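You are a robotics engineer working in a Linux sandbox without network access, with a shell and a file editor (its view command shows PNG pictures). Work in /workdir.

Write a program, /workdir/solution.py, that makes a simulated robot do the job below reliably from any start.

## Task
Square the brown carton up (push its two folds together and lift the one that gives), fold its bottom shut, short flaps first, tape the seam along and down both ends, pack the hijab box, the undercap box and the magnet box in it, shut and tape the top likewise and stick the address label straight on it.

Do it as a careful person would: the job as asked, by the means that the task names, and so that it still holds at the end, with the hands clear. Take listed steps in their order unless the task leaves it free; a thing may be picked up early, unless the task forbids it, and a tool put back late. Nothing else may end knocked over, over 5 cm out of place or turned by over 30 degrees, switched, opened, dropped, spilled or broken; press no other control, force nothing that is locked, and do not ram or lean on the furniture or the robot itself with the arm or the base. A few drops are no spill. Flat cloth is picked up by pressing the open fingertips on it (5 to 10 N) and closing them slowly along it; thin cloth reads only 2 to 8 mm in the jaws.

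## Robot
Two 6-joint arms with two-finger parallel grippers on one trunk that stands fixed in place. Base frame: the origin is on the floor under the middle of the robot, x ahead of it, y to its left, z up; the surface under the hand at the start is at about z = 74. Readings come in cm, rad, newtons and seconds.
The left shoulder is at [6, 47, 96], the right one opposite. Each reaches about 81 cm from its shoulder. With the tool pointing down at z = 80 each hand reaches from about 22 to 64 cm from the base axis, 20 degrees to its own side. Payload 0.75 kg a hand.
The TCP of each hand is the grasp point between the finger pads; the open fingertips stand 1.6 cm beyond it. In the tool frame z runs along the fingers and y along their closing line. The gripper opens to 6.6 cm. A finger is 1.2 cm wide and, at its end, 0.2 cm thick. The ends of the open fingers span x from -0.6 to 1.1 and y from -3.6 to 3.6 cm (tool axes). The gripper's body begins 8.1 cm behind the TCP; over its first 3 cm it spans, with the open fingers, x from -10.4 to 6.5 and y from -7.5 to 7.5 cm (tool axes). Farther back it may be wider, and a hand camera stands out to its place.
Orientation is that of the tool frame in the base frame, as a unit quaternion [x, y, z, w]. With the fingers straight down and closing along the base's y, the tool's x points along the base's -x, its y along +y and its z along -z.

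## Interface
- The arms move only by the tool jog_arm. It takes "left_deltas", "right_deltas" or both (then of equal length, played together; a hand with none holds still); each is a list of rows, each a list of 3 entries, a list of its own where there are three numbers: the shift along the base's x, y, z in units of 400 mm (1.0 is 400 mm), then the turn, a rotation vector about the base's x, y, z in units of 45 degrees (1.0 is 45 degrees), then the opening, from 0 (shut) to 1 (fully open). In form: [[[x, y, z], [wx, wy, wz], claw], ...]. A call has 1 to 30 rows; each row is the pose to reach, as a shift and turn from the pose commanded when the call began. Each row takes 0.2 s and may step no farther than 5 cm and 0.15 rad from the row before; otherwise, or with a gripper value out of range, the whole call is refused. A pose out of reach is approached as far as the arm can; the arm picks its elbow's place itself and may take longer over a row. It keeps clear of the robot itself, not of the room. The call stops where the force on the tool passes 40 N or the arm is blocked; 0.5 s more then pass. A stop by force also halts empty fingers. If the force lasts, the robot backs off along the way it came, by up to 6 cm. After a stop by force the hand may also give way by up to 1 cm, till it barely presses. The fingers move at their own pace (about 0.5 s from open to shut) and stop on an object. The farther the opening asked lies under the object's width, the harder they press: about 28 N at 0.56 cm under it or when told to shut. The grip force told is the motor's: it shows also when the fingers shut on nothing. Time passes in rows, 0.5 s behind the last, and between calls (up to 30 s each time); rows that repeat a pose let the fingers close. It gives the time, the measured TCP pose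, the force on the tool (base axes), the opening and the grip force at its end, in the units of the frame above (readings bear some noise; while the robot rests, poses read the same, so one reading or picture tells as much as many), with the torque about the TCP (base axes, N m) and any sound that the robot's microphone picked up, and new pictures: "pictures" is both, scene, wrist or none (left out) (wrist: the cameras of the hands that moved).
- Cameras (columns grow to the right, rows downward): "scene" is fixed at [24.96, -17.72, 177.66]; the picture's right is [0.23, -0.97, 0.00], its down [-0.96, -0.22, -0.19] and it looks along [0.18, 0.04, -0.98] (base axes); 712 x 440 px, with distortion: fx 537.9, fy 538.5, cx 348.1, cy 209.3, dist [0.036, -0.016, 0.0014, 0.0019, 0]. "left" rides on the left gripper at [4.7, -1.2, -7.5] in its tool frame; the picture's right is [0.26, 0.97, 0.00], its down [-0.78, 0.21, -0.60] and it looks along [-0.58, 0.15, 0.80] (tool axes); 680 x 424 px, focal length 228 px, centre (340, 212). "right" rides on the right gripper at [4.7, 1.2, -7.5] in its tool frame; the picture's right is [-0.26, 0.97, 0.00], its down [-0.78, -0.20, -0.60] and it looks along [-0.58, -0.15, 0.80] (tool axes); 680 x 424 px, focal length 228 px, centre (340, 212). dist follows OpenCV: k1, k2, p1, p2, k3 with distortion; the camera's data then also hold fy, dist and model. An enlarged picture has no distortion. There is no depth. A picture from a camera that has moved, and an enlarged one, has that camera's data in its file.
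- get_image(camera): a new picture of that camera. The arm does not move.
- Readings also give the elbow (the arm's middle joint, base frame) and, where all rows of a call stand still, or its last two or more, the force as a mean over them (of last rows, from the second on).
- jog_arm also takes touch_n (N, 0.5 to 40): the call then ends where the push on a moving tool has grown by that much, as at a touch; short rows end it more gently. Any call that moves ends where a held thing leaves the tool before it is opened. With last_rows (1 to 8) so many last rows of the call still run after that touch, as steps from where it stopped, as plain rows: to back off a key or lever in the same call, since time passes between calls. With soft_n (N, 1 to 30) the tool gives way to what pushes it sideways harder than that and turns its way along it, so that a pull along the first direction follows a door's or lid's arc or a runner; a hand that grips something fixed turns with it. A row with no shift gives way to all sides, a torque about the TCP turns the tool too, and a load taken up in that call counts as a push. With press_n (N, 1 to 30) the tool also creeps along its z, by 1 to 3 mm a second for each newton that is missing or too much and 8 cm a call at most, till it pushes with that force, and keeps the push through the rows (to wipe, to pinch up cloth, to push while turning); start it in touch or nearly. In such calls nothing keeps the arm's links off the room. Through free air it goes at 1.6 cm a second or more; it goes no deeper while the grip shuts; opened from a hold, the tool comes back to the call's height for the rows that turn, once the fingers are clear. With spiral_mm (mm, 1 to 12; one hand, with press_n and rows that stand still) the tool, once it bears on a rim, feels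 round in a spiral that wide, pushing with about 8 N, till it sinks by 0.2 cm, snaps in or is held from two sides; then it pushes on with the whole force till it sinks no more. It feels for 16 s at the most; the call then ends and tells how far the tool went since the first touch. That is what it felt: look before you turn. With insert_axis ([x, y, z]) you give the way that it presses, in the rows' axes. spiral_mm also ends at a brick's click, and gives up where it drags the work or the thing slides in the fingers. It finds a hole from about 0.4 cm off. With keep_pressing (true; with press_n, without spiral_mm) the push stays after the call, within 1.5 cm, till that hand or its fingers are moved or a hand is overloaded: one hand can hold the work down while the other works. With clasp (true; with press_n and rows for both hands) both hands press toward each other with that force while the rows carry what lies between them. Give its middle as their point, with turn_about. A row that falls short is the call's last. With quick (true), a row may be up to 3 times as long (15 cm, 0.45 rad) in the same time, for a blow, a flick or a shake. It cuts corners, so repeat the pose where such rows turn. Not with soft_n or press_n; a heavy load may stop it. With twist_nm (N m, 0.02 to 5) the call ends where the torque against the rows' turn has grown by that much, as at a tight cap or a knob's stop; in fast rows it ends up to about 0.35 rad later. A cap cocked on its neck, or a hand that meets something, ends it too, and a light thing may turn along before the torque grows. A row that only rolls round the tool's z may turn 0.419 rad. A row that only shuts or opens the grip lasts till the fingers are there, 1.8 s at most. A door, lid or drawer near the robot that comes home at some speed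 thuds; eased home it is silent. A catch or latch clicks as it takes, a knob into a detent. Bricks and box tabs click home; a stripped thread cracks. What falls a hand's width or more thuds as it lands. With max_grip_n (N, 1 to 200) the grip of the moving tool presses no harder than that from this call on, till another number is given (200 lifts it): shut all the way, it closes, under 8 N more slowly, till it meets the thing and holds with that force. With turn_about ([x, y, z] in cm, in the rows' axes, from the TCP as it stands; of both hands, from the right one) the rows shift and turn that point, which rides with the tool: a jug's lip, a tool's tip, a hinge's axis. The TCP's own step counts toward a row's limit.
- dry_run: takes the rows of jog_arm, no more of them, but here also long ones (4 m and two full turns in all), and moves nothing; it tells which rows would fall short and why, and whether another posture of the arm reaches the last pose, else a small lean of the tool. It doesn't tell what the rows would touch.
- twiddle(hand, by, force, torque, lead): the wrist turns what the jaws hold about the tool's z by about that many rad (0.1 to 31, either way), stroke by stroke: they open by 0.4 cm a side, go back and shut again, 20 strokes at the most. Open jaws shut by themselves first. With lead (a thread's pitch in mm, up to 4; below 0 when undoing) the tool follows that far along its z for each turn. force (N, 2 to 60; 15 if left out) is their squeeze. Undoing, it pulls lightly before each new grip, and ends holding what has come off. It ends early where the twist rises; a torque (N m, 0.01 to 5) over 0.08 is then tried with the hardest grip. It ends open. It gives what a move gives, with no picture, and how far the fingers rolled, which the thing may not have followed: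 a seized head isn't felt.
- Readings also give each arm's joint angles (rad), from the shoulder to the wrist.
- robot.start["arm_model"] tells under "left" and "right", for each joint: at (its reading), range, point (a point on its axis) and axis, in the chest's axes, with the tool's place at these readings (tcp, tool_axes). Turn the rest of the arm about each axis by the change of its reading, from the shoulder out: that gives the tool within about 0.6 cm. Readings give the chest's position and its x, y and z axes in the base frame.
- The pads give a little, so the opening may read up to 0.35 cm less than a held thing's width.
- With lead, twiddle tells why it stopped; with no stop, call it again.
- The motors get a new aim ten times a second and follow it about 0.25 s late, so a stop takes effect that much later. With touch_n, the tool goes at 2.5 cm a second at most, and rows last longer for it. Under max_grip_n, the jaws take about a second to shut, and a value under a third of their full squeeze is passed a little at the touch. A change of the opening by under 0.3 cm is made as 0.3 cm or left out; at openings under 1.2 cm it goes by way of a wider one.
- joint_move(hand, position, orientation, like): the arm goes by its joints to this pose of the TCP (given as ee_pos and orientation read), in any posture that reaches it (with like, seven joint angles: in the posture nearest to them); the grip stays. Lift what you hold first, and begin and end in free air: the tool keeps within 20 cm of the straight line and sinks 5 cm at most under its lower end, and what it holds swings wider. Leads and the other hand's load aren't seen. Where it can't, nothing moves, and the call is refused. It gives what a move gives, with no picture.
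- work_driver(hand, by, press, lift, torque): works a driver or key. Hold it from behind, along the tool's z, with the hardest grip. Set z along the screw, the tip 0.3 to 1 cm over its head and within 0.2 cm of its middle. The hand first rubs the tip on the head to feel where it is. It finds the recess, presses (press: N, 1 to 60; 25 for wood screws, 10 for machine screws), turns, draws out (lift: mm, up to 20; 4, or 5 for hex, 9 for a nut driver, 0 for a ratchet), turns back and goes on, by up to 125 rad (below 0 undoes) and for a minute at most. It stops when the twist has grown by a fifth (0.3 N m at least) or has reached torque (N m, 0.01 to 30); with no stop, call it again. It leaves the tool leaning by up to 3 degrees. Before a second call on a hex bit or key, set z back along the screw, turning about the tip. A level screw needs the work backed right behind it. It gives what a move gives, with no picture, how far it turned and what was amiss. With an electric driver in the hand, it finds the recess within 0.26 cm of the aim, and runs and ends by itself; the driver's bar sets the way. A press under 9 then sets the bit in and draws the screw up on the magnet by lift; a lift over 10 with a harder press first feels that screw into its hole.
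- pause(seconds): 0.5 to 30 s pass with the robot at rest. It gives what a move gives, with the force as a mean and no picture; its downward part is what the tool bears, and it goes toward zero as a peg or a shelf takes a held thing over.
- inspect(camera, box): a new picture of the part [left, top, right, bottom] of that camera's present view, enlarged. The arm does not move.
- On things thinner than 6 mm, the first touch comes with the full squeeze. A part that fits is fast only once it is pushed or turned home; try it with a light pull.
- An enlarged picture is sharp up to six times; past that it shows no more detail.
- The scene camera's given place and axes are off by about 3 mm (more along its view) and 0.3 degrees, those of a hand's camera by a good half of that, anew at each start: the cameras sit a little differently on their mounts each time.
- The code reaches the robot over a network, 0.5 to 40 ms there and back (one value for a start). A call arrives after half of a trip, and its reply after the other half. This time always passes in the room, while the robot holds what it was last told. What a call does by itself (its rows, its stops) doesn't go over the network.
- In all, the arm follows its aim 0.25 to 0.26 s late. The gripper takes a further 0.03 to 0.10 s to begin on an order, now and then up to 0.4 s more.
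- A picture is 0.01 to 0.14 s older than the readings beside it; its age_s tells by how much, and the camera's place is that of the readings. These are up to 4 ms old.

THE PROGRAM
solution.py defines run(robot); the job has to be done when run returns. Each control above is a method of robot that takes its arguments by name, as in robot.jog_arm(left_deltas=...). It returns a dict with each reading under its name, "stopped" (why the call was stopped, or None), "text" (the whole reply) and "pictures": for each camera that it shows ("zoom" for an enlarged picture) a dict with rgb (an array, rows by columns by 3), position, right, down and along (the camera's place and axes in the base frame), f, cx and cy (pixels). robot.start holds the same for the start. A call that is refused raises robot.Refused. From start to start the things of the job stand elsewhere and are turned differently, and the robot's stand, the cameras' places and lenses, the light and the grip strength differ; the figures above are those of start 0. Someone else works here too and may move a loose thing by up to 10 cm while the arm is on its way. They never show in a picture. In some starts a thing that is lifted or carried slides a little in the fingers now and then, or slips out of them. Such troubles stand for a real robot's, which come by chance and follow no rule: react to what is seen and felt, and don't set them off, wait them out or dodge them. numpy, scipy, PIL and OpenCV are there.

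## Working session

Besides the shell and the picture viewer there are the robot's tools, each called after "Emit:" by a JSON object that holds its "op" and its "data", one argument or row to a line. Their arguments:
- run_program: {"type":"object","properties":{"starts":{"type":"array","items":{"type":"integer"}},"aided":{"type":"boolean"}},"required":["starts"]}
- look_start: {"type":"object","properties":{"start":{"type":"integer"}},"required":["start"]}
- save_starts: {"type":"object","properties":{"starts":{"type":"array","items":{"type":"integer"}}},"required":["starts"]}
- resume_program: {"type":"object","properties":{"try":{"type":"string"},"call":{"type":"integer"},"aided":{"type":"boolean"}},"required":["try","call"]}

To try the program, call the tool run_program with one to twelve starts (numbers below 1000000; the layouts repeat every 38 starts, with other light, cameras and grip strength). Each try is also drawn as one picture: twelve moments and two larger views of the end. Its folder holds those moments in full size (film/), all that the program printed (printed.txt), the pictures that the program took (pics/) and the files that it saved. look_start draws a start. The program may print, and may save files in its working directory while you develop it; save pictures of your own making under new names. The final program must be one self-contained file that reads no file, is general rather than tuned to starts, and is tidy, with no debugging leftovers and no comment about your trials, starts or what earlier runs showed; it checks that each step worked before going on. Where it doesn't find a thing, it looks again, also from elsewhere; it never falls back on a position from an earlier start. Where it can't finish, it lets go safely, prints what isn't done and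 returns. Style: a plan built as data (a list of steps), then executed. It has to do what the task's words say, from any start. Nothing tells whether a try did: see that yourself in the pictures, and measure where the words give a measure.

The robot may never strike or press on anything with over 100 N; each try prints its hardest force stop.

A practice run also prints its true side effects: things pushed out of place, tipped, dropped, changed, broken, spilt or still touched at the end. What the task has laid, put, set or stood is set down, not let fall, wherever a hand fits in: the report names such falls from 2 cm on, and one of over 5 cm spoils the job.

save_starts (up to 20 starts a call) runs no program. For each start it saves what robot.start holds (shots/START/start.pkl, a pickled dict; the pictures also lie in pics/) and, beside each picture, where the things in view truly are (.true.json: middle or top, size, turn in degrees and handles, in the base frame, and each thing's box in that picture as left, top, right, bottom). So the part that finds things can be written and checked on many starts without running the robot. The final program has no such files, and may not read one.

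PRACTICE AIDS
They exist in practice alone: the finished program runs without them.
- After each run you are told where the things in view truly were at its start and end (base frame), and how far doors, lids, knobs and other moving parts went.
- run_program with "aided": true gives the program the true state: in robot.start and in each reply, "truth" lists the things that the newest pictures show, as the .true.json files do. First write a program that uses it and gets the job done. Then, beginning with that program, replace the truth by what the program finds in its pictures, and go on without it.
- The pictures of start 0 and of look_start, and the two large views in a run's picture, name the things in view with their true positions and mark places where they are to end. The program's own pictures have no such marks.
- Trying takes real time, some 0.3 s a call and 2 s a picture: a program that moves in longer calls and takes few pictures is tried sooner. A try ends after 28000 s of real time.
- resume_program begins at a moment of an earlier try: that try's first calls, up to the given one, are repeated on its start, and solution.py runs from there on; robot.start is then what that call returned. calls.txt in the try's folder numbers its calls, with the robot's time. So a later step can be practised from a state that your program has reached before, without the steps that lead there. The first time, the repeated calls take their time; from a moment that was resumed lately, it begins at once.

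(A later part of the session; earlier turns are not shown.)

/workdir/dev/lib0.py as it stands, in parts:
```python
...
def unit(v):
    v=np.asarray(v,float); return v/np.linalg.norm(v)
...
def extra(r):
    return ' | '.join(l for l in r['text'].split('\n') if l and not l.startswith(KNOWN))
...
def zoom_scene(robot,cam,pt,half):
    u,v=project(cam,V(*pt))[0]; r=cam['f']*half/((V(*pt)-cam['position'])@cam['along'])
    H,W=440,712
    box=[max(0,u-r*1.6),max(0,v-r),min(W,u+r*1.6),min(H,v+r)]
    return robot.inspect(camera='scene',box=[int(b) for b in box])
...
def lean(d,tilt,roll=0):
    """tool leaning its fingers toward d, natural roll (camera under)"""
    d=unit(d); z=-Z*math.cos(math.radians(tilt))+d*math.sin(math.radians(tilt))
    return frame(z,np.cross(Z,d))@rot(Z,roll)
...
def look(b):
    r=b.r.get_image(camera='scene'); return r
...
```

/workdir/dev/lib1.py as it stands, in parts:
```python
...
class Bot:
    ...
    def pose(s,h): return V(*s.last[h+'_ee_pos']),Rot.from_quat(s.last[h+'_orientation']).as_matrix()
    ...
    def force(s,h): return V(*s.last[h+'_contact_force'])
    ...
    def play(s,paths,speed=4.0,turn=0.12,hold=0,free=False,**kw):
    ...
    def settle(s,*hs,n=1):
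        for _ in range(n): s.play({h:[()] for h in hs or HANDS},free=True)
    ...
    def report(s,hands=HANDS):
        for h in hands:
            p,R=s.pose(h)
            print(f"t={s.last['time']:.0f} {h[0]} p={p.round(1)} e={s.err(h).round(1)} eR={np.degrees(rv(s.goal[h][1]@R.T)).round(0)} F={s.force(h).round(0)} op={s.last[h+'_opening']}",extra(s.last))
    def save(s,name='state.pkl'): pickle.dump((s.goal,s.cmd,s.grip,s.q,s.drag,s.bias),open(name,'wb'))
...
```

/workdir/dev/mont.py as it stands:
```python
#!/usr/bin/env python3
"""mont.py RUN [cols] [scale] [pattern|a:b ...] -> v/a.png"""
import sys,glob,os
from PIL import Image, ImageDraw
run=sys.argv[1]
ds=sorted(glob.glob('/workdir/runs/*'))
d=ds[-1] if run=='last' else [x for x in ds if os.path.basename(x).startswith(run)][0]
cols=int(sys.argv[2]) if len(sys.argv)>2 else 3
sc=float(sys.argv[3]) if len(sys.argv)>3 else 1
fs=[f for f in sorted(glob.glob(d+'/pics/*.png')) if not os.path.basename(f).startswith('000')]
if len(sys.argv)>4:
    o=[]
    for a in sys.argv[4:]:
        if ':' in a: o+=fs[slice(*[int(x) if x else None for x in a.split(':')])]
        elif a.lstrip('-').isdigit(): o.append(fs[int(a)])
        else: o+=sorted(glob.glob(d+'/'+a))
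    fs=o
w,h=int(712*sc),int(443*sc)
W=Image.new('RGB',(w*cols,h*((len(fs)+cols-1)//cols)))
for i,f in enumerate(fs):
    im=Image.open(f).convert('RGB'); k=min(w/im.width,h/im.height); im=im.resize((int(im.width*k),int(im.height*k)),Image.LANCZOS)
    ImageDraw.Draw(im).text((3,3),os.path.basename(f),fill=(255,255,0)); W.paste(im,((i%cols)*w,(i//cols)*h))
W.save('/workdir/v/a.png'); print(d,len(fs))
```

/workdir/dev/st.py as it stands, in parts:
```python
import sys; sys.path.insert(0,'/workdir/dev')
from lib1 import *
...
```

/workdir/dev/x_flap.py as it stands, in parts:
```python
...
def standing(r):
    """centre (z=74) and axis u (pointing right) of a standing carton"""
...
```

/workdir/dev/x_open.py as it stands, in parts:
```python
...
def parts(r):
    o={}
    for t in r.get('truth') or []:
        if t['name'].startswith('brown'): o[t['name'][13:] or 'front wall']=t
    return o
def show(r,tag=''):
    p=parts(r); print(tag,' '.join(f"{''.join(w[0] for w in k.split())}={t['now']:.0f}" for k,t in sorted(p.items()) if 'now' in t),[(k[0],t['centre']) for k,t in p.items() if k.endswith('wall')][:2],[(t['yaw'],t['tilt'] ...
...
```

View /workdir/v/a.png

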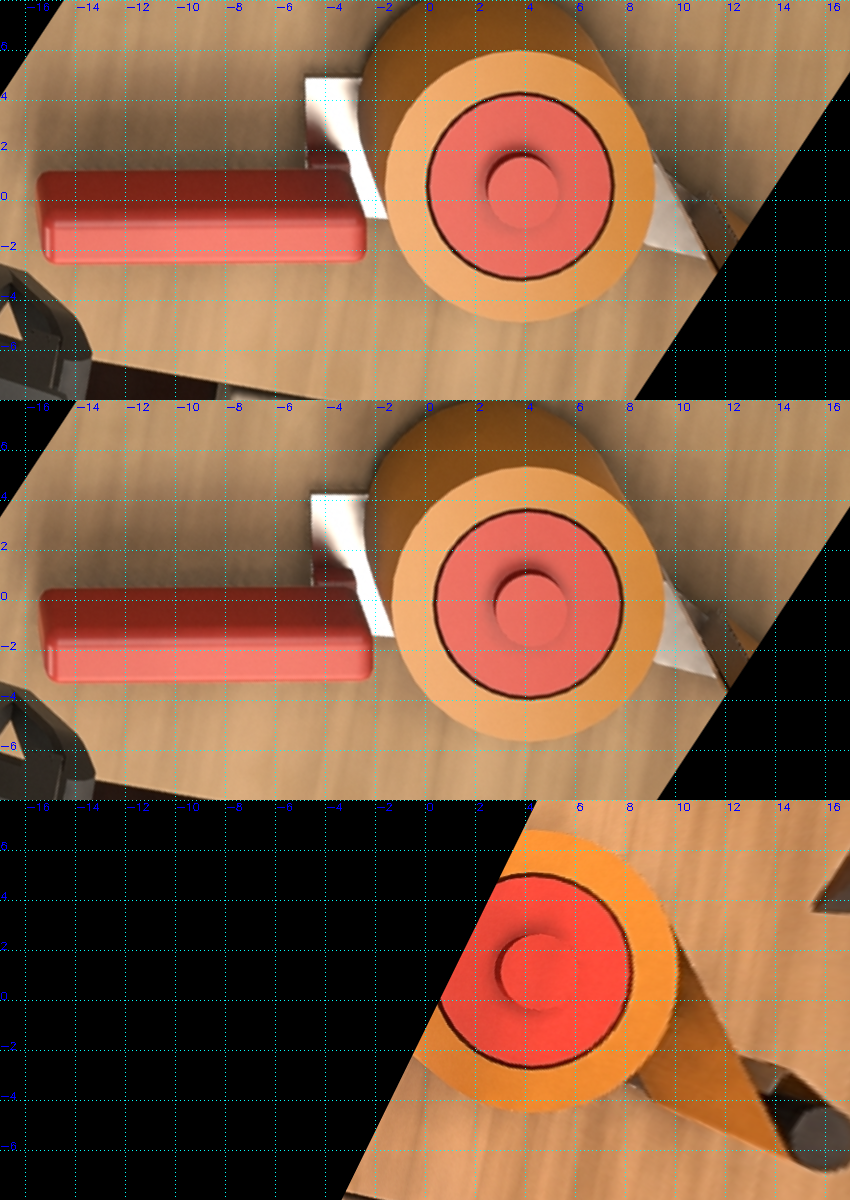

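```bash
cd /workdir; cat > dev/x_gun.py <<'E'
from x_flap import *
ROLLER=V(14.2,-5.0,0); 
def gframe(yaw): return np.column_stack([hd(yaw),hd(yaw+90),Z])
def hold_in_gun(tilt,a=-5): return V(a,-1.8,-.3),lean(X,tilt)
def use_frame(u,beta):
    """gun upright, travelling along -u; beta>0 tips its top toward the travel"""
    n=np.cross(Z,u); return rot(n,-beta)@np.column_stack([-Z,u,-n])
def tool_at(roller,Rg,hold,ROLLER=ROLLER): return roller+Rg@(hold[0]-ROLLER),Rg@hold[1]
E
python3 - <<'E'
import sys; sys.path.insert(0,'dev')
from x_gun import *
print(use_frame(-Y,30))
for tilt in(0,25,45):
    H=hold_in_gun(tilt); print('tilt',tilt)
    for G,yaw in((V(59.9,-46,76.9),10),(V(47,-50,76.9),3)):
        Rg=gframe(yaw); print(' pick',ik('right',G+Rg@H[0],Rg@H[1]))
    for zt in(92,84.8):
      for y,dz,be in((-22.5,-5,0),(-22.5,-5,-30),(-10,1.2,0),(-10,1.2,30),(2.5,-5,45),(2.5,-5,70)):
        p,R=tool_at(V(40,y,zt+dz),use_frame(-Y,be),H); q,s=ik('right',p,R); print('  ',zt,y,be,p.round(0),q,round(s,1))
E
```

```text
[[ 0.    0.   -1.  ]
 [-0.5  -0.87  0.  ]
 [-0.87  0.5   0.  ]]
tilt 0
 pick (array([-0.03,  0.75,  1.44,  0.  ,  0.96, -0.21]), 11.274632860476316)
 pick (array([-0.14,  0.44,  2.05,  0.  ,  0.65, -0.19]), 24.135346455619235)
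   92 -22.5 0 [ 40. -26. 106.] [ 0.98 -0.08  2.39 -2.    1.15 -0.74] 33.0
   92 -22.5 -30 [ 40. -35. 102.] [ 0.7  -0.15  2.68 -2.34  1.12  0.1 ] 40.9
   92 -10 0 [ 40. -13. 112.] [ 1.17  0.12  1.89 -1.75  1.21 -1.1 ] 20.4
   92 -10 30 [ 40.  -3. 111.] [ 1.26  0.42  1.48 -1.67  1.27 -1.75] 12.0
   92 2.5 45 [ 40.  14. 103.] [ 1.34  1.26  0.2  -1.55  1.34 -2.47] -2.3
   92 2.5 70 [40. 19. 97.] [ 1.36  1.36  0.2  -1.57  1.36 -2.8 ] -7.4
   84.8 -22.5 0 [ 40. -26.  99.] [ 0.98  0.15  2.46 -2.09  1.28 -0.46] 34.8
   84.8 -22.5 -30 [ 40. -35.  95.] [ 0.7   0.21  2.71 -2.43  1.4   0.38] 41.8
   84.8 -10 0 [ 40. -13. 105.] [ 1.17  0.24  1.99 -1.83  1.26 -0.87] 22.8
   84.8 -10 30 [ 40.  -3. 104.] [ 1.26  0.52  1.57 -1.73  1.3  -1.55] 13.8
   84.8 2.5 45 [40. 14. 96.] [ 1.34  1.38  0.2  -1.57  1.34 -2.35] -1.9
   84.8 2.5 70 [40. 19. 89.] [ 1.36  1.47  0.2  -1.59  1.36 -2.69] -7.7
tilt 25
 pick (array([-0.08,  0.59,  1.85,  0.36,  0.3 , -0.58]), 19.49201824470714)
 pick (array([-0.2 ,  0.35,  2.37,  1.61,  0.1 , -1.83]), 32.36326777128242)
   92 -22.5 0 [ 40. -26. 106.] [ 0.92 -0.22  2.2  -1.34  0.84 -1.4 ] 28.0
   92 -22.5 -30 [ 40. -35. 102.] [ 0.45 -0.43  2.58 -2.31  0.29 -0.16] 38.2
   92 -10 0 [ 40. -13. 112.] [ 1.12  0.06  1.67 -1.16  1.1  -1.61] 15.6
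   92 -10 30 [ 40.  -3. 111.] [ 1.25  0.55  1.02 -1.19  1.48 -2.18] 5.0
   92 2.5 45 [ 40.  14. 103.] [ 1.33  1.19  0.2  -1.28  1.7  -2.56] -9.3
   92 2.5 70 [40. 19. 97.] [ 1.36  1.33  0.2  -1.43  1.77 -2.84] -15.6
   84.8 -22.5 0 [ 40. -26.  99.] [ 0.92 -0.08  2.34 -1.6   0.81 -1.03] 31.5
   84.8 -22.5 -30 [ 40. -35.  95.] [ 0.45 -0.18  2.7  -2.77  0.6   0.34] 41.6
   84.8 -10 0 [ 40. -13. 105.] [ 1.12  0.13  1.83 -1.28  1.02 -1.36] 19.2
   84.8 -10 30 [ 40.  -3. 104.] [ 1.25  0.58  1.21 -1.22  1.41 -1.97] 7.6
   84.8 2.5 45 [40. 14. 96.] [ 1.33  1.29  0.2  -1.27  1.67 -2.46] -8.4
   84.8 2.5 70 [40. 19. 89.] [ 1.36  1.42  0.2  -1.41  1.76 -2.74] -15.6
tilt 45
 pick (array([-0.12,  0.6 ,  2.07,  2.51,  0.35, -2.75]), 24.61015949513736)
 pick (array([-0.26,  0.45,  2.55,  2.78,  0.65, -3.07]), 37.263376659687225)
   92 -22.5 0 [ 40. -26. 106.] [ 0.81 -0.2   1.98 -0.72  0.9  -2.  ] 22.5
   92 -22.5 -30 [ 40. -35. 102.] [ 0.25 -0.43  2.39  0.57  0.32 -3.13] 32.9
   92 -10 0 [ 40. -13. 112.] [ 1.03  0.11  1.41 -0.7   1.24 -2.  ] 10.8
   92 -10 30 [ 40.  -3. 111.] [ 1.19  0.91  0.2  -0.99  1.91 -2.59] -0.7
   92 2.5 45 [ 40.  14. 103.] [ 1.29  1.15  0.2  -1.09  1.97 -2.56] -14.9
   92 2.5 70 [40. 19. 97.] [ 1.32  1.31  0.2  -1.33  2.08 -2.83] -21.8
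   84.8 -22.5 0 [ 40. -26.  99.] [ 0.81 -0.12  2.15 -0.89  0.72 -1.75] 26.6
   84.8 -22.5 -30 [ 40. -35.  95.] [ 0.25 -0.26  2.54  1.77  0.18  1.92] 37.0
   84.8 -10 0 [ 40. -13. 105.] [ 1.03  0.13  1.63 -0.77  1.06 -1.83] 14.8
   84.8 -10 30 [ 40.  -3. 104.] [ 1.19  0.75  0.73 -0.92  1.69 -2.27] 2.1
   84.8 2.5 45 [40. 14. 96.] [ 1.29  1.24  0.2  -1.06  1.93 -2.47] -13.7
   84.8 2.5 70 [40. 19. 89.] [ 1.32  1.39  0.2  -1.28  2.05 -2.73] -21.7
```

```bash
cd /workdir; cat >> dev/x_gun.py <<'E'
def swing(b,h,p,R,n=12,**kw):
    q0=b.q[h]; q1=ik(h,p,R)[0]
    return b.play({h:[fk(h,q0+(q1-q0)*k/n) for k in range(1,n+1)]},**kw)
def gun(r):
    t=T(r,'red tape gun'); return t and (t['centre'],t['yaw'],t['tilt'],t.get('handles'))
def take_gun(b,G,yaw,H):
    Rg=gframe(yaw); p=G+Rg@H[0]; R=Rg@H[1]
    b.play({'right':[(p+14*Z,R,1),(p+5*Z,R,1)]},free=True); b.settle('right')
    b.go('right',p,R,speed=1.5); b.settle('right'); b.report(['right'])
    b.go('right',g=0,hold=4,max_grip_n=200); b.report(['right']); print(b.last['right_gripper_force'])
    b.go('right',p+4*Z,speed=1); b.report(['right']); print(gun(b.r.get_image(camera='right')))
    b.go('right',p+24*Z-6*X,speed=2)
E
cat > solution.py <<'E'
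import sys; sys.path.insert(0,'/workdir/dev')
from x_gun import *
def run(robot):
    robot.start.update(robot.pause(seconds=.5))
    b=Bot(robot); H=hold_in_gun(0)
    take_gun(b,V(59.9,-46.1,76.9),10,H)
    p,R=tool_at(V(40,-34,92),use_frame(-Y,0),H)
    swing(b,'right',p,R,turn=.08); b.settle('right'); b.report(['right']); r=look(b); print(gun(r),p)
    print(gun(robot.get_image(camera='right')))
    zoom_scene(robot,r['pictures']['scene'],V(40,-36,100),16)
E
```

```text
(no output)
```

Emit:
{"op": "resume_program", "data": {
  "try": "036_start22",
  "call": 83,
  "aided": true
}}

```text
start 22: the program ran to its end; ended at 200 s after 15 calls; force stops 0; side effects: swap gun is still touched; picture: runs/038_start22/film.png
truly, at the start (base frame, cm): brown carton middle [38.6, -7.2, 74.2], turned -85.0 degrees; hijab box middle [48.9, 30.0, 75.9], turned -92.0 degrees; brown carton inside top [34.2, -7.5, 81.8], turned -85.0 degrees; undercap box middle [47.6, 11.6, 75.7], turned 17.0 degrees; magnet box middle [34.1, 22.8, 75.3], turned -104.0 degrees; address label middle [60.0, 24.3, 81.5], turned -60.0 degrees; rung bracket middle [38.3, 40.5, 76.1], turned -90.0 degrees; brown carton left bottom flap middle [29.9, -4.4, 74.8], turned to 0.0 degrees (shut 90.0, open 0.0); brown carton front bottom flap middle [29.8, -7.9, 74.2], turned to 0.0 degrees (shut 90.0, open 0.0); rung bracket middle [44.1, 40.5, 76.1], turned -86.0 degrees; brown carton left wall middle [38.4, -3.7, 74.8], turned to 2.0 degrees (shut 90.0, open 0.0); rung bracket middle [32.5, 40.5, 76.1], turned -94.0 degrees; rung bracket middle [49.9, 40.5, 76.1], turned -94.0 degrees; brown carton back bottom flap middle [31.0, -22.8, 75.1], turned to 0.0 degrees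 (shut 90.0, open 0.0); brown carton back wall middle [39.9, -22.1, 75.1], turned to 178.0 degrees (shut 90.0, open 0.0); rung middle [46.5, 45.7, 75.9], turned 0.0 degrees
truly, at the end (base frame, cm): brown carton middle [31.4, -10.5, 86.6], turned -95.0 degrees; hijab box middle [48.9, 30.0, 75.9], turned -92.0 degrees; brown carton inside top [39.0, -11.3, 91.1], turned -95.0 degrees; undercap box middle [47.6, 11.6, 75.7], turned 17.0 degrees; magnet box middle [34.1, 22.8, 75.3], turned -104.0 degrees; address label middle [60.0, 24.3, 81.5], turned -60.0 degrees; red tape gun middle [42.3, -40.1, 106.0], turned -3.0 degrees; brown carton right bottom flap middle [38.3, -18.6, 91.0], turned to 95.2 degrees (shut 90.0, open 0.0); brown carton right wall middle [38.0, -22.4, 86.6], turned to 90.0 degrees (shut 90.0, open 0.0); brown carton back bottom flap middle [43.6, -11.7, 94.0], turned to 53.4 degrees (shut 90.0, open 0.0); brown carton front bottom flap middle [34.4, -10.8, 94.1], turned to 51.5 degrees (shut 90.0, open 0.0); brown carton left wall middle [40.1, -0.1, 86.6], turned to 90.0 degrees (shut 90.0, open 0.0); brown carton left bottom flap middle [39.7, -3.9, 90.9], turned to 96.1 degrees (shut 90.0, open 0.0); brown carton back wall middle [46.7, -12.0, 86.6], turned to 90.0 degrees (shut 90.0, open 0.0); brown carton right top flap middle [38.0, -22.4, 78.2], turned to 0.0 degrees (shut 90.0, open 0.0); rung bracket middle [44.1, 40.5, 76.1], turned -86.0 degrees
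truly, parts that move: brown carton left bottom flap turns from 90 (shut) to 0 (open) degrees: 0 at the start, 0 to 96.1 on the way, 96.1 at the end; brown carton front bottom flap turns from 90 (shut) to 0 (open) degrees: 0 at the start, 0 to 51.5 on the way, 51.5 at the end; brown carton left wall turns from 90 (shut) to 0 (open) degrees: 2 at the start, 2 to 90 on the way, 90 at the end; brown carton back bottom flap turns from 90 (shut) to 0 (open) degrees: 0 at the start, 0 to 53.4 on the way, 53.4 at the end; brown carton back wall turns from 90 (shut) to 0 (open) degrees: 178 at the start, 90 to 178 on the way, 90 at the end; brown carton right wall turns from 90 (shut) to 0 (open) degrees: 90 at the start, 90 to 90 on the way, 90 at the end; brown carton right bottom flap turns from 90 (shut) to 0 (open) degrees: 95.2 at the start, 95.2 to 95.2 on the way, 95.2 at the end; brown carton right top flap turns from 90 (shut) to 0 (open) degrees: 0 at the start, 0 to 0 on the way, 0 at the end
t=183 r p=[ 55.4 -48.8  76.6] e=[-0.2  0.   0. ] eR=[0. 0. 0.] F=[3. 0. 6.] op=6.59 
t=185 r p=[ 55.4 -48.8  76.5] e=[-0.1  0.   0.1] eR=[0. 0. 0.] F=[8. 0. 5.] op=2.17 
33.4
t=186 r p=[ 54.6 -48.6  79.3] e=[ 0.7 -0.1  1.3] eR=[-0. -2.  0.] F=[  2.  -1. -14.] op=2.18 
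([59.2, -45.9, 79.0], 12.0, 8, [[50.5, -49.5, 80.2]])
t=200 r p=[ 40.1 -37.3 111. ] e=[0.2 0.1 0.2] eR=[-1. -1. -1.] F=[10.  9. -4.] op=2.17 
([42.3, -40.1, 106.0], -3.0, 111, [[39.1, -38.2, 114.7]]) [ 40.3 -37.2 111.2]
([42.3, -40.1, 106.0], -3.0, 111, [[39.1, -38.2, 114.7]])
```

```bash
cd /workdir; cat > solution.py <<'E'
import sys; sys.path.insert(0,'/workdir/dev')
from x_gun import *
def run(robot):
    robot.start.update(robot.pause(seconds=.5))
    b=Bot(robot); G=V(59.9,-46.1,76.9); yaw=10
    for tilt,a,dz in((0,-5,-.3),(20,-3.4,-.3),(20,-3.4,-.9),(32,-3.4,-.8),(0,-4.2,-.8)):
        Rg=gframe(yaw); p=G+Rg@V(a,-1.8,dz); R=Rg@lean(X,tilt)
        b.play({'right':[(p-7*R[:,2],R,.8)]},free=True); b.settle('right')
        b.go('right',p,R,speed=1.5); b.settle('right'); e=b.err('right')
        b.go('right',g=0,hold=4,max_grip_n=200)
        b.go('right',p+6*Z,speed=1.5); o=[]
        for k in range(3):
            g=gun(robot.get_image(camera='right')); o.append(g and (g[2],g[0][2])); b.last=robot.pause(seconds=3)
        print(tilt,a,dz,e.round(1),o,np.degrees(rv(b.pose('right')[1]@R.T)).round(1),b.last['right_opening'],b.force('right'))
        b.go('right',p,speed=1.5); b.go('right',g=.8,hold=2); b.go('right',p-7*R[:,2])
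        g=gun(robot.get_image(camera='right')); print(g); G=V(*g[0]); yaw=g[1]
E
```

```text
(no output)
```

Emit:
{"op": "resume_program", "data": {
  "try": "036_start22",
  "call": 83,
  "aided": true
}}

```text
start 22: the program ran to its end; ended at 285 s after 81 calls; force stops 0; side effects: none; picture: runs/039_start22/film.png
truly, at the start (base frame, cm): brown carton middle [38.6, -7.2, 74.2], turned -85.0 degrees; hijab box middle [48.9, 30.0, 75.9], turned -92.0 degrees; brown carton inside top [34.2, -7.5, 81.8], turned -85.0 degrees; undercap box middle [47.6, 11.6, 75.7], turned 17.0 degrees; magnet box middle [34.1, 22.8, 75.3], turned -104.0 degrees; address label middle [60.0, 24.3, 81.5], turned -60.0 degrees; rung bracket middle [38.3, 40.5, 76.1], turned -90.0 degrees; brown carton left bottom flap middle [29.9, -4.4, 74.8], turned to 0.0 degrees (shut 90.0, open 0.0); brown carton front bottom flap middle [29.8, -7.9, 74.2], turned to 0.0 degrees (shut 90.0, open 0.0); rung bracket middle [44.1, 40.5, 76.1], turned -86.0 degrees; brown carton left wall middle [38.4, -3.7, 74.8], turned to 2.0 degrees (shut 90.0, open 0.0); rung bracket middle [32.5, 40.5, 76.1], turned -94.0 degrees; rung bracket middle [49.9, 40.5, 76.1], turned -94.0 degrees; brown carton back bottom flap middle [31.0, -22.8, 75.1], turned to 0.0 degrees (shut 90.0, open 0.0); brown carton back wall middle [39.9, -22.1, 75.1], turned to 178.0 degrees (shut 90.0, open 0.0); rung middle [46.5, 45.7, 75.9], turned 0.0 degrees
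truly, at the end (base frame, cm): brown carton middle [31.4, -10.5, 86.6], turned -95.0 degrees; hijab box middle [48.9, 30.0, 75.9], turned -92.0 degrees; brown carton inside top [39.0, -11.3, 91.1], turned -95.0 degrees; undercap box middle [47.6, 11.6, 75.7], turned 17.0 degrees; magnet box middle [34.1, 22.8, 75.3], turned -104.0 degrees; address label middle [60.0, 24.3, 81.5], turned -60.0 degrees; red tape gun middle [60.8, -47.1, 76.9], turned 23.0 degrees; ring cap middle [63.5, -67.5, 74.7], turned 90.0 degrees; ring cap middle [63.5, -73.0, 74.7], turned 90.0 degrees; ring cap middle [69.5, -73.0, 74.7], turned 90.0 degrees; hanger hook middle [80.8, -69.1, 74.6], turned -98.0 degrees; brown carton left wall middle [40.1, -0.1, 86.6], turned to 90.0 degrees (shut 90.0, open 0.0); brown carton right wall middle [38.0, -22.4, 86.6], turned to 90.0 degrees (shut 90.0, open 0.0); brown carton left bottom flap middle [39.7, -3.9, 90.9], turned to 96.1 degrees (shut 90.0, open 0.0); rung bracket middle [44.1, 40.5, 76.1], turned -86.0 degrees; brown carton right bottom flap middle [38.3, -18.6, 91.0], turned to 95.2 degrees (shut 90.0, open 0.0)
truly, parts that move: brown carton left bottom flap turns from 90 (shut) to 0 (open) degrees: 0 at the start, 0 to 96.1 on the way, 96.1 at the end; brown carton front bottom flap turns from 90 (shut) to 0 (open) degrees: 0 at the start, 0 to 51.5 on the way, 51.5 at the end; brown carton left wall turns from 90 (shut) to 0 (open) degrees: 2 at the start, 2 to 90 on the way, 90 at the end; brown carton back bottom flap turns from 90 (shut) to 0 (open) degrees: 0 at the start, 0 to 53.4 on the way, 53.4 at the end; brown carton back wall turns from 90 (shut) to 0 (open) degrees: 178 at the start, 178 to 178 on the way, 178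 at the end; brown carton right wall turns from 90 (shut) to 0 (open) degrees: 90 at the start, 90 to 90 on the way, 90 at the end; brown carton right bottom flap turns from 90 (shut) to 0 (open) degrees: 95.2 at the start, 95.2 to 95.2 on the way, 95.2 at the end; brown carton right top flap turns from 90 (shut) to 0 (open) degrees: 0 at the start, 0 to 0 on the way, 0 at the end
0 -5 -0.3 [-0.3  0.1 -0.1] [(6, 81.1), (6, 81.3), (6, 81.4)] [ 0.1  1.2 -0. ] 2.17 [  5.1   0.  -10.8]
([59.6, -46.1, 76.9], 11.0, 0, [[50.8, -49.7, 76.9]])
20 -3.4 -0.3 [ 0.1  0.2 -0.2] [(2, 81.5), (2, 81.7), (1, 81.9)] [-0.1  1.5  0.4] 2.18 [  4.9  -0.3 -11.3]
([59.7, -46.0, 76.9], 13.0, 0, [[50.9, -49.7, 76.9]])
20 -3.4 -0.9 [-0.   0.1 -0.2] [(2, 81.0), (2, 81.1), (2, 81.3)] [0.  1.5 0.4] 2.18 [  4.4  -0.4 -10.7]
([60.6, -46.6, 76.9], 17.0, 0, [[52.2, -51.0, 76.9]])
32 -3.4 -0.8 [ 0.   0.  -0.2] [(2, 81.2), (2, 81.3), (2, 81.5)] [0.3 1.3 0.2] 2.18 [  5.3  -0.1 -10.3]
([60.9, -47.0, 76.9], 22.0, 0, [[52.8, -52.1, 76.9]])
0 -4.2 -0.8 [-0. -0. -0.] [(5, 81.1), (6, 81.2), (5, 81.4)] [-0.1  1.3 -0.2] 2.17 [  6.7  -0.3 -10.3]
([60.8, -47.1, 76.9], 23.0, 0, [[52.9, -52.4, 76.9]])
```

```bash
cd /workdir; cat >> dev/x_gun.py <<'E'
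def hold_flaps(b,c,u,zt,s=-6,F=10):
    R=lean(u,45); p=c+s*u+(zt-74)*Z-1.6*R[:,2]
    b.play({'left':[(p+11*Z-6*u,R,1),(p+7*Z,R,1)]},free=True); b.settle('left')
    b.go('left',p,f=-F*Z,speed=1); b.report(['left'])
def roller_now(b,H):
    p,R=b.pose('right'); Rg=R@H[1].T; return p+Rg@(ROLLER-H[0])
def carry(b,H,ws,**kw):
    """ws: roller place, gun frame, push"""
    o=[]
    for q,Rg,f in ws:
        p,R=tool_at(q,Rg,H); o.append((p,R,None,f))
    return b.play({'right':o},**kw)
E
cat > solution.py <<'E'
import sys; sys.path.insert(0,'/workdir/dev')
from x_gun import *
def run(robot):
    robot.start.update(robot.pause(seconds=.5))
    b=Bot(robot); H=hold_in_gun(22,-3.5); c,u=standing(look(b)); zt=91.85
    take_gun(b,V(59.9,-46.1,76.9),10,H)
    Rg=use_frame(u,0); P=lambda s,z: c+s*u+(zt-74+z)*Z
    swing(b,'right',*tool_at(P(20,-3),Rg,H),turn=.08); b.settle('right',n=2); r=look(b); print(gun(r),roller_now(b,H))
    hold_flaps(b,c,u,zt); show(look(b),'held'); c,u=standing(look(b)); Rg=use_frame(u,0)
    O=0*Z
    def step(tag,ws,**kw):
        carry(b,H,ws,**kw); r=look(b); show(r,tag); print('    ',(roller_now(b,H)-ws[-1][0]).round(1),b.force('right').round(0),b.force('left').round(0),gun(r),extra(b.last)); return r
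    step('near',[(P(14.5,-5.5),Rg,O)],free=True)
    step('touch',[(P(12.5,-5.5),Rg,-5*u)],speed=1)
    r=step('up',[(P(12.5,-2.5),Rg,-5*u)],speed=1)
    r=step('up',[(P(12.5,0),Rg,-5*u)],speed=1)
    r=step('corner',[(P(12.1,.85),Rg,-3.5*(u+Z)),(P(11.3,1.2),Rg,-6*Z),(P(9,1.2),Rg,-6*Z)],speed=1)
    r=step('top',[(P(5,1.2),Rg,-6*Z)],speed=1)
    r=step('top',[(P(0,1.2),Rg,-6*Z)],speed=1)
    zoom_scene(robot,r['pictures']['scene'],P(3,0),14); robot.get_image(camera='left'); robot.get_image(camera='right'); b.save()
E
```

```text
(no output)
```

Emit:
{"op": "resume_program", "data": {
  "try": "036_start22",
  "call": 83,
  "aided": true
}}

```text
start 22: the program ran to its end; ended at 215 s after 37 calls; force stops 0; side effects: swap carton back bottom is still touched; swap carton front bottom is still touched; swap gun is still touched; picture: runs/040_start22/film.png
truly, at the start (base frame, cm): brown carton middle [38.6, -7.2, 74.2], turned -85.0 degrees; hijab box middle [48.9, 30.0, 75.9], turned -92.0 degrees; brown carton inside top [34.2, -7.5, 81.8], turned -85.0 degrees; undercap box middle [47.6, 11.6, 75.7], turned 17.0 degrees; magnet box middle [34.1, 22.8, 75.3], turned -104.0 degrees; address label middle [60.0, 24.3, 81.5], turned -60.0 degrees; rung bracket middle [38.3, 40.5, 76.1], turned -90.0 degrees; brown carton left bottom flap middle [29.9, -4.4, 74.8], turned to 0.0 degrees (shut 90.0, open 0.0); brown carton front bottom flap middle [29.8, -7.9, 74.2], turned to 0.0 degrees (shut 90.0, open 0.0); rung bracket middle [44.1, 40.5, 76.1], turned -86.0 degrees; brown carton left wall middle [38.4, -3.7, 74.8], turned to 2.0 degrees (shut 90.0, open 0.0); rung bracket middle [32.5, 40.5, 76.1], turned -94.0 degrees;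 rung bracket middle [49.9, 40.5, 76.1], turned -94.0 degrees; brown carton back bottom flap middle [31.0, -22.8, 75.1], turned to 0.0 degrees (shut 90.0, open 0.0); brown carton back wall middle [39.9, -22.1, 75.1], turned to 178.0 degrees (shut 90.0, open 0.0); rung middle [46.5, 45.7, 75.9], turned 0.0 degrees
truly, at the end (base frame, cm): brown carton middle [30.9, -8.2, 86.8], turned -102.0 degrees; hijab box middle [48.9, 30.0, 75.9], turned -92.0 degrees; brown carton inside top [38.5, -9.7, 91.3], turned -102.0 degrees; undercap box middle [47.6, 11.6, 75.7], turned 17.0 degrees; magnet box middle [34.1, 22.8, 75.3], turned -104.0 degrees; address label middle [60.0, 24.3, 81.5], turned -60.0 degrees; brown carton left bottom flap middle [39.9, -2.6, 91.0], turned to 96.1 degrees (shut 90.0, open 0.0); red tape gun middle [38.9, -20.7, 105.0], turned -116.0 degrees; brown carton back bottom flap middle [42.2, -10.7, 91.9], turned to 90.6 degrees (shut 90.0, open 0.0); brown carton front bottom flap middle [34.7, -8.9, 91.9], turned to 90.3 degrees (shut 90.0, open 0.0); brown carton left wall middle [40.8, 1.1, 86.6], turned to 89.0 degrees (shut 90.0, open 0.0); brown carton back wall middle [45.9, -11.6, 86.8], turned to 91.0 degrees (shut 90.0, open 0.0); brown carton right bottom flap middle [37.0, -17.0, 91.3], turned to 95.2 degrees (shut 90.0, open 0.0); brown carton left top flap middle [40.7, 0.8, 78.1], turned to 1.3 degrees (shut 90.0, open 0.0); brown carton right wall middle [36.1, -20.8, 87.0], turned to 89.0 degrees (shut 90.0, open 0.0); brown carton front top flap middle [30.9, -8.3, 78.0], turned to -0.3 degrees (shut 90.0, open 0.0)
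truly, parts that move: brown carton left bottom flap turns from 90 (shut) to 0 (open) degrees: 0 at the start, 0 to 96.1 on the way, 96.1 at the end; brown carton front bottom flap turns from 90 (shut) to 0 (open) degrees: 0 at the start, 0 to 90.3 on the way, 90.3 at the end; brown carton left wall turns from 90 (shut) to 0 (open) degrees: 2 at the start, 2 to 90 on the way, 89 at the end; brown carton back bottom flap turns from 90 (shut) to 0 (open) degrees: 0 at the start, 0 to 90.7 on the way, 90.6 at the end; brown carton back wall turns from 90 (shut) to 0 (open) degrees: 178 at the start, 90 to 178 on the way, 91 at the end; brown carton right wall turns from 90 (shut) to 0 (open) degrees: 90 at the start, 88.9 to 90 on the way, 89 at the end; brown carton right bottom flap turns from 90 (shut) to 0 (open) degrees: 95.2 at the start, 95.2 to 95.2 on the way, 95.2 at the end; brown carton right top flap turns from 90 (shut) to 0 (open) degrees: 0 at the start, 0 to 0 on the way, 0 at the end
t=183 r p=[ 56.9 -48.4  76.6] e=[-0.1 -0.1 -0. ] eR=[-0.  0. -0.] F=[2. 0. 6.] op=6.59 
t=185 r p=[ 56.9 -48.5  76.6] e=[-0.1  0.   0. ] eR=[0. 0. 0.] F=[ 0. -0.  5.] op=2.18 
33.4
t=186 r p=[ 56.1 -48.4  79.5] e=[ 0.6 -0.1  1.1] eR=[ 0. -2.  0.] F=[  5.  -1. -14.] op=2.18 
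([59.2, -46.1, 79.7], 11.0, 1, [[50.3, -49.6, 79.9]])
([36.8, -37.4, 103.2], -158.0, 87, [[37.4, -35.5, 112.5]]) [ 36.99 -31.09  89.06]
t=206 l p=[39.8 -3.9 92.7] e=[-0.1 -0.3  0.3] eR=[-2.  3.  2.] F=[ 2. -1. 17.] op=6.59 
held bbf=91 btf=0 bw=90 fbf=89 ftf=1 lbf=96 ltf=1 lw=90 rbf=95 [('f', [31.5, -10.6, 86.6]), ('l', [40.1, -0.1, 86.6])] [(-95.0, 90)]
near bbf=91 btf=0 bw=90 fbf=90 lbf=96 ltf=1 lw=90 rbf=95 rw=90 [('f', [31.5, -10.6, 86.6]), ('l', [40.1, -0.1, 86.6])] [(-95.0, 90)]
     [-0.2 -0.3 -0.5] [-4. -8. -5.] [ 2. -0. 16.] ([37.6, -32.0, 100.2], -137.0, 87, [[38.2, -29.9, 109.5]]) 
touch bbf=91 btf=0 bw=90 fbf=90 lbf=96 ltf=1 lw=90 rbf=95 rw=90 [('f', [31.5, -10.6, 86.6]), ('l', [40.1, -0.1, 86.6])] [(-95.0, 90)]
     [-0.2  1.5 -0.2] [-4. -9. -5.] [ 2.  0. 16.] ([37.7, -28.3, 100.5], -118.0, 89, [[38.1, -26.1, 109.7]]) 
up bbf=91 btf=0 bw=90 fbf=90 ftf=1 lbf=96 ltf=1 lw=90 rbf=95 [('f', [31.5, -10.6, 86.6]), ('l', [40.1, -0.1, 86.6])] [(-95.0, 90)]
     [-0.2  1.5 -0.3] [  3.   1. -12.] [ 1. -1. 16.] ([37.7, -28.3, 103.3], -124.0, 88, [[38.1, -26.2, 112.5]]) 
up bbf=91 btf=0 bw=90 fbf=90 ftf=1 lbf=96 ltf=1 lw=90 rbf=95 [('f', [31.5, -10.6, 86.6]), ('l', [40.1, -0.1, 86.6])] [(-95.0, 90)]
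     [-0.3  1.5 -0.4] [  1.   2. -12.] [ 1. -0. 16.] ([37.6, -28.3, 105.6], -133.0, 88, [[38.1, -26.2, 114.9]]) 
corner bbf=91 btf=0 bw=90 fbf=90 ftf=1 lbf=96 ltf=1 lw=90 rbf=95 [('f', [31.2, -10.0, 86.6]), ('l', [40.2, 0.1, 86.6])] [(-97.0, 90)]
     [-1.6 -1.4 -2.7] [ -4. -13.  -7.] [ 1. -0. 15.] ([37.5, -27.1, 104.7], -147.0, 83, [[38.9, -24.6, 113.8]]) heard: rip
top bbf=91 btf=1 bw=91 fbf=90 ftf=1 lbf=96 ltf=1 lw=89 rbf=95 [('f', [30.8, -8.7, 86.7]), ('l', [40.5, 0.8, 86.6])] [(-101.0, 90)]
     [-1.5 -2.3 -3.1] [ -6. -17.  -8.] [ 0. -0. 16.] ([37.9, -24.0, 104.6], -123.0, 83, [[39.5, -20.1, 113.1]]) 
top bbf=91 btf=3 bw=91 fbf=90 lbf=96 ltf=1 lw=89 rbf=95 rw=89 [('f', [31.0, -8.2, 86.8]), ('l', [40.8, 1.1, 86.6])] [(-102.0, 90)]
     [-1.  -4.1 -3.3] [ -5. -23.  -6.] [ 3. -1. 18.] ([38.9, -20.8, 105.0], -116.0, 80, [[40.9, -15.1, 112.3]])
```

```bash
cd /workdir; python3 dev/mont.py last 2 1 -3: 'film/11*.png'
```

```text
/workdir/runs/040_start22 4
```

View /workdir/v/a.png

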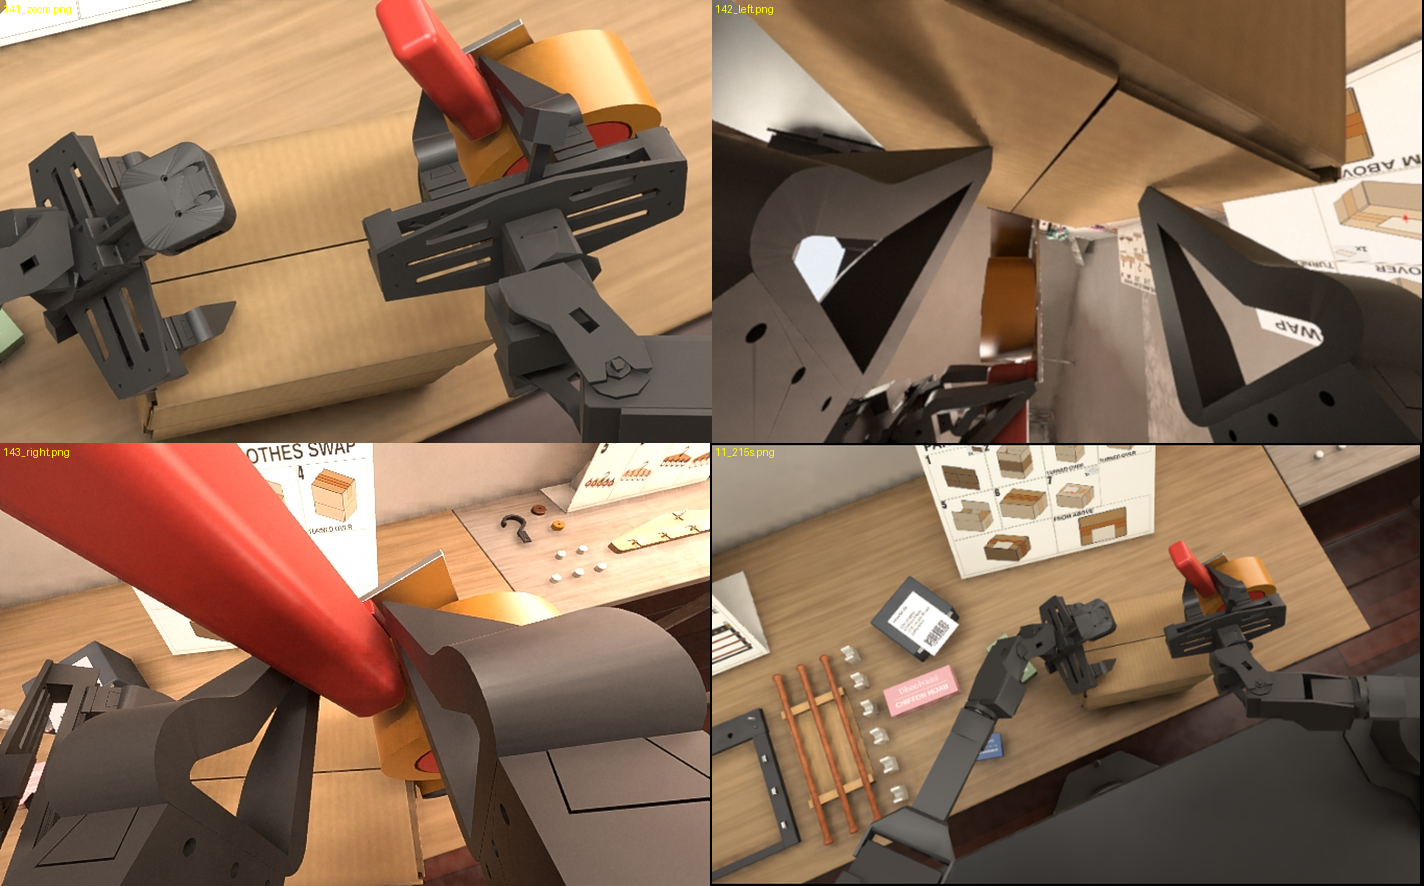

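```bash
cd /workdir; cat runs/040_start22/calls.txt | sed -n '100,122p' | tr '\n' ';'; cat >> dev/x_gun.py <<'E'

def roller_true(r,n):
    t=T(r,'red tape gun')
    if not t: return None
    c=V(*t['centre']); d=unit(c-V(*t['handles'][0])); w=unit(-n+d*(d@n)); a=rot(w,-10.9)@d; l=np.cross(w,a)
    return c+14.2*a-5*l,a
def local(c,u,zt,p): n=np.cross(Z,u); return V((p-c)@u,(p-c)@n,p[2]-zt).round(1)
def gstate(b,H,zt,tag=''):
    r=look(b); c,u=standing(r); n=np.cross(Z,u); rt=roller_true(r,n) or roller_true(b.r.get_image(camera='right'),n); p=parts(r)
    print(tag,'fk',local(c,u,zt,roller_now(b,H)),'true',rt and local(c,u,zt,rt[0]),'beta',rt and round(math.degrees(math.asin(rt[1]@u))),rt and round(math.degrees(math.asin(rt[1]@n))),'F',b.force('right').round(0),'c',c[:2],round(math.degrees(math.atan2(u[1],u[0]))),[round(t['now']) for k,t in p.items() if k.split()[0] in('front','back') and k.endswith('flap')],extra(b.last))
    return r
E
cat > solution.py <<'E'
import sys; sys.path.insert(0,'/workdir/dev')
from x_gun import *
def run(robot):
    robot.start.update(robot.pause(seconds=.5))
    b=Bot(robot); H=hold_in_gun(22,-3.5); c,u=standing(look(b)); zt=91.85
    take_gun(b,V(59.9,-46.1,76.9),10,H)
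    Rg=use_frame(u,0); P=lambda s,z: c+s*u+(zt-74+z)*Z
    swing(b,'right',*tool_at(P(20,-3),Rg,H),turn=.08); b.settle('right',n=2)
    hold_flaps(b,c,u,zt); O=0*Z
    def step(tag,*ws,**kw): carry(b,H,ws,speed=1,**kw); return gstate(b,H,zt,tag)
    step('near',(P(14.5,-5.5),Rg,O),free=True); b.save()
    for s in(13,12,11,10.3): step('touch',(P(s,-5.5),Rg,O))
    for z in(-3.5,-1.5,.5,2): step('up',(P(10.5,z),Rg,O))
    for s in(9,7.5): step('over',(P(s,2),Rg,O))
    for z in(1,0): step('down',(P(7.5,z),Rg,O))
    for s in(5,2,-1): r=step('top',(P(s,0),Rg,O))
    zoom_scene(robot,r['pictures']['scene'],P(3,0),14); robot.get_image(camera='left'); robot.get_image(camera='right'); b.save('end.pkl')
E
```

```text
100 204.2 s jog_arm;101 206.1 s jog_arm;102 206.1 s get_image;103 206.1 s get_image;104 207.1 s jog_arm;105 207.1 s get_image;106 208.0 s jog_arm;107 208.1 s get_image;108 209.2 s jog_arm;109 209.2 s get_image;110 210.3 s jog_arm;111 210.3 s get_image;112 212.3 s jog_arm;113 212.3 s get_image;114 213.6 s jog_arm;115 213.7 s get_image;116 215.2 s jog_arm;117 215.2 s get_image;118 215.2 s inspect;119 215.3 s get_image;120 215.3 s get_image;
```

Emit:
{"op": "resume_program", "data": {
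  "try": "036_start22",
  "call": 83,
  "aided": true
}}

```text
start 22: the program ran to its end; ended at 222 s after 52 calls; force stops 0; side effects: swap carton back bottom is still touched; swap carton front bottom is still touched; swap gun is still touched; picture: runs/041_start22/film.png
truly, at the start (base frame, cm): brown carton middle [38.6, -7.2, 74.2], turned -85.0 degrees; hijab box middle [48.9, 30.0, 75.9], turned -92.0 degrees; brown carton inside top [34.2, -7.5, 81.8], turned -85.0 degrees; undercap box middle [47.6, 11.6, 75.7], turned 17.0 degrees; magnet box middle [34.1, 22.8, 75.3], turned -104.0 degrees; address label middle [60.0, 24.3, 81.5], turned -60.0 degrees; rung bracket middle [38.3, 40.5, 76.1], turned -90.0 degrees; brown carton left bottom flap middle [29.9, -4.4, 74.8], turned to 0.0 degrees (shut 90.0, open 0.0); brown carton front bottom flap middle [29.8, -7.9, 74.2], turned to 0.0 degrees (shut 90.0, open 0.0); rung bracket middle [44.1, 40.5, 76.1], turned -86.0 degrees; brown carton left wall middle [38.4, -3.7, 74.8], turned to 2.0 degrees (shut 90.0, open 0.0); rung bracket middle [32.5, 40.5, 76.1], turned -94.0 degrees; rung bracket middle [49.9, 40.5, 76.1], turned -94.0 degrees; brown carton back bottom flap middle [31.0, -22.8, 75.1], turned to 0.0 degrees (shut 90.0, open 0.0); brown carton back wall middle [39.9, -22.1, 75.1], turned to 178.0 degrees (shut 90.0, open 0.0); rung middle [46.5, 45.7, 75.9], turned 0.0 degrees
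truly, at the end (base frame, cm): brown carton middle [31.6, -10.6, 86.6], turned -95.0 degrees; hijab box middle [48.9, 30.0, 75.9], turned -92.0 degrees; brown carton inside top [39.2, -11.3, 91.1], turned -95.0 degrees; undercap box middle [47.6, 11.6, 75.7], turned 17.0 degrees; magnet box middle [34.1, 22.8, 75.3], turned -104.0 degrees; address label middle [60.0, 24.3, 81.5], turned -60.0 degrees; brown carton left bottom flap middle [39.9, -3.9, 90.8], turned to 97.2 degrees (shut 90.0, open 0.0); red tape gun middle [39.3, -16.5, 107.3], turned -118.0 degrees; brown carton left wall middle [40.3, -0.1, 86.6], turned to 89.9 degrees (shut 90.0, open 0.0); brown carton back bottom flap middle [43.1, -11.6, 91.7], turned to 90.8 degrees (shut 90.0, open 0.0); brown carton front bottom flap middle [35.4, -10.9, 91.7], turned to 90.6 degrees (shut 90.0, open 0.0); brown carton back wall middle [46.9, -12.0, 86.6], turned to 90.1 degrees (shut 90.0, open 0.0); brown carton left top flap middle [40.3, -0.2, 78.1], turned to 1.3 degrees (shut 90.0, open 0.0); brown carton front top flap middle [31.6, -10.6, 77.8], turned to 0.2 degrees (shut 90.0, open 0.0); leaflet middle [74.5, -7.7, 87.3], turned -99.0 degrees; label feeder middle [62.2, 25.6, 77.7], turned -60.0 degrees
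truly, parts that move: brown carton left bottom flap turns from 90 (shut) to 0 (open) degrees: 0 at the start, 0 to 97.2 on the way, 97.2 at the end; brown carton front bottom flap turns from 90 (shut) to 0 (open) degrees: 0 at the start, 0 to 90.6 on the way, 90.6 at the end; brown carton left wall turns from 90 (shut) to 0 (open) degrees: 2 at the start, 2 to 90 on the way, 89.9 at the end; brown carton back bottom flap turns from 90 (shut) to 0 (open) degrees: 0 at the start, 0 to 90.8 on the way, 90.8 at the end; brown carton back wall turns from 90 (shut) to 0 (open) degrees: 178 at the start, 90 to 178 on the way, 90.1 at the end; brown carton right wall turns from 90 (shut) to 0 (open) degrees: 90 at the start, 89.9 to 90 on the way, 89.9 at the end; brown carton right bottom flap turns from 90 (shut) to 0 (open) degrees: 95.2 at the start, 95.2 to 97.1 on the way, 97.1 at the end; brown carton right top flap turns from 90 (shut) to 0 (open) degrees: 0 at the start, 0 to 0 on the way, 0 at the end
t=183 r p=[ 56.9 -48.4  76.6] e=[-0.1 -0.1 -0. ] eR=[-0.  0. -0.] F=[2. 0. 6.] op=6.59 
t=185 r p=[ 56.9 -48.5  76.6] e=[-0.1  0.   0. ] eR=[0. 0. 1.] F=[ 1. -0.  5.] op=2.18 
33.4
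t=186 r p=[ 56.1 -48.4  79.4] e=[ 0.6 -0.1  1.2] eR=[ 0. -2. -0.] F=[  7.  -2. -14.] op=2.18 
([59.1, -46.1, 79.7], 11.0, 1, [[50.3, -49.6, 79.9]])
t=206 l p=[39.8 -3.9 92.7] e=[-0.1 -0.3  0.3] eR=[-2.  3.  2.] F=[-5.  6. 16.] op=6.59 
near fk [14.8 -0.1 -6.4] true [16.4 -0.3 -6.4] beta 3 -2 F [-4. -9. -4.] c [ 39.1 -11.3] -95 [91, 90, 0] 
touch fk [12.9 -0.1 -5.8] true [14.6 -0.1 -5.8] beta 2 -2 F [ -4. -10.  -6.] c [ 39.1 -11.3] -95 [91, 90, 0] 
touch fk [12.  -0.  -5.8] true [13.6 -0.1 -5.8] beta 2 -2 F [-4. -9. -5.] c [ 39.1 -11.3] -95 [91, 90, 0] 
touch fk [11.  -0.1 -5.8] true [12.6 -0.2 -5.8] beta 2 -2 F [-4. -9. -5.] c [ 39.1 -11.3] -95 [91, 90, 0] 
touch fk [10.8  0.1 -5.8] true [12.3 -0.  -5.8] beta 3 -2 F [ -4. -10.  -5.] c [ 39.1 -11.3] -95 [91, 90, 0] 
up fk [10.8 -0.2 -4. ] true [12.6 -0.5 -4.1] beta 3 -3 F [  1.   1. -11.] c [ 39.1 -11.3] -95 [91, 90, 0] 
up fk [10.8 -0.1 -1.9] true [12.5 -0.2 -2.1] beta 3 -2 F [  2.   1. -11.] c [ 39.1 -11.3] -95 [91, 90, 0, 1] 
up fk [10.8 -0.1  0.1] true [12.4 -0.5 -0.1] beta 3 -3 F [  2.   2. -12.] c [ 39.1 -11.3] -95 [91, 90, 0, 1] 
up fk [10.7 -0.1  1.6] true [12.3 -0.4  1.3] beta 3 -2 F [  3.   2. -12.] c [ 39.1 -11.3] -95 [91, 90, 0, 1] 
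over fk [ 9.  -0.3  1.7] true [10.6 -0.6  1.5] beta 2 -3 F [-4. -9. -8.] c [ 39.1 -11.3] -95 [91, 90, 0, 1] 
over fk [ 7.7 -0.3  1.7] true [ 9.4 -0.6  1.4] beta 3 -3 F [ -4. -10.  -8.] c [ 39.1 -11.3] -95 [91, 90, 0, 1] 
down fk [7.3 0.  1.4] true [ 8.8 -0.2  1.2] beta 2 -2 F [1. 3. 4.] c [ 39.1 -11.3] -95 [91, 90, 0, 1] heard: rip
down fk [6.9 0.4 1.4] true [8.5 0.1 1.1] beta 1 -1 F [ 0.  2. 14.] c [ 39.2 -11.3] -95 [91, 91, 1, 0] 
top fk [4.8 0.8 1.3] true [6.3 0.4 1.2] beta 1 -1 F [-3. -9.  6.] c [ 39.2 -11.3] -95 [91, 91, 1, 0] heard: rip
top fk [1.9 0.8 1.4] true [3.4 0.2 1.2] beta 1 -1 F [-3. -8.  5.] c [ 39.2 -11.3] -95 [91, 91, 1, 0] heard: rip
top fk [-1.1  0.8  1.4] true [0.5 0.4 1.1] beta 1 -1 F [-3. -9.  6.] c [ 39.2 -11.3] -95 [91, 91, 1, 0]
```

```bash
cd /workdir; python3 dev/mont.py last 2 1 -3: 'film/11*.png'; tail -2 runs/041_start22/calls.txt
```

```text
/workdir/runs/041_start22 4
134 222.1 s get_image
135 222.1 s get_image
```

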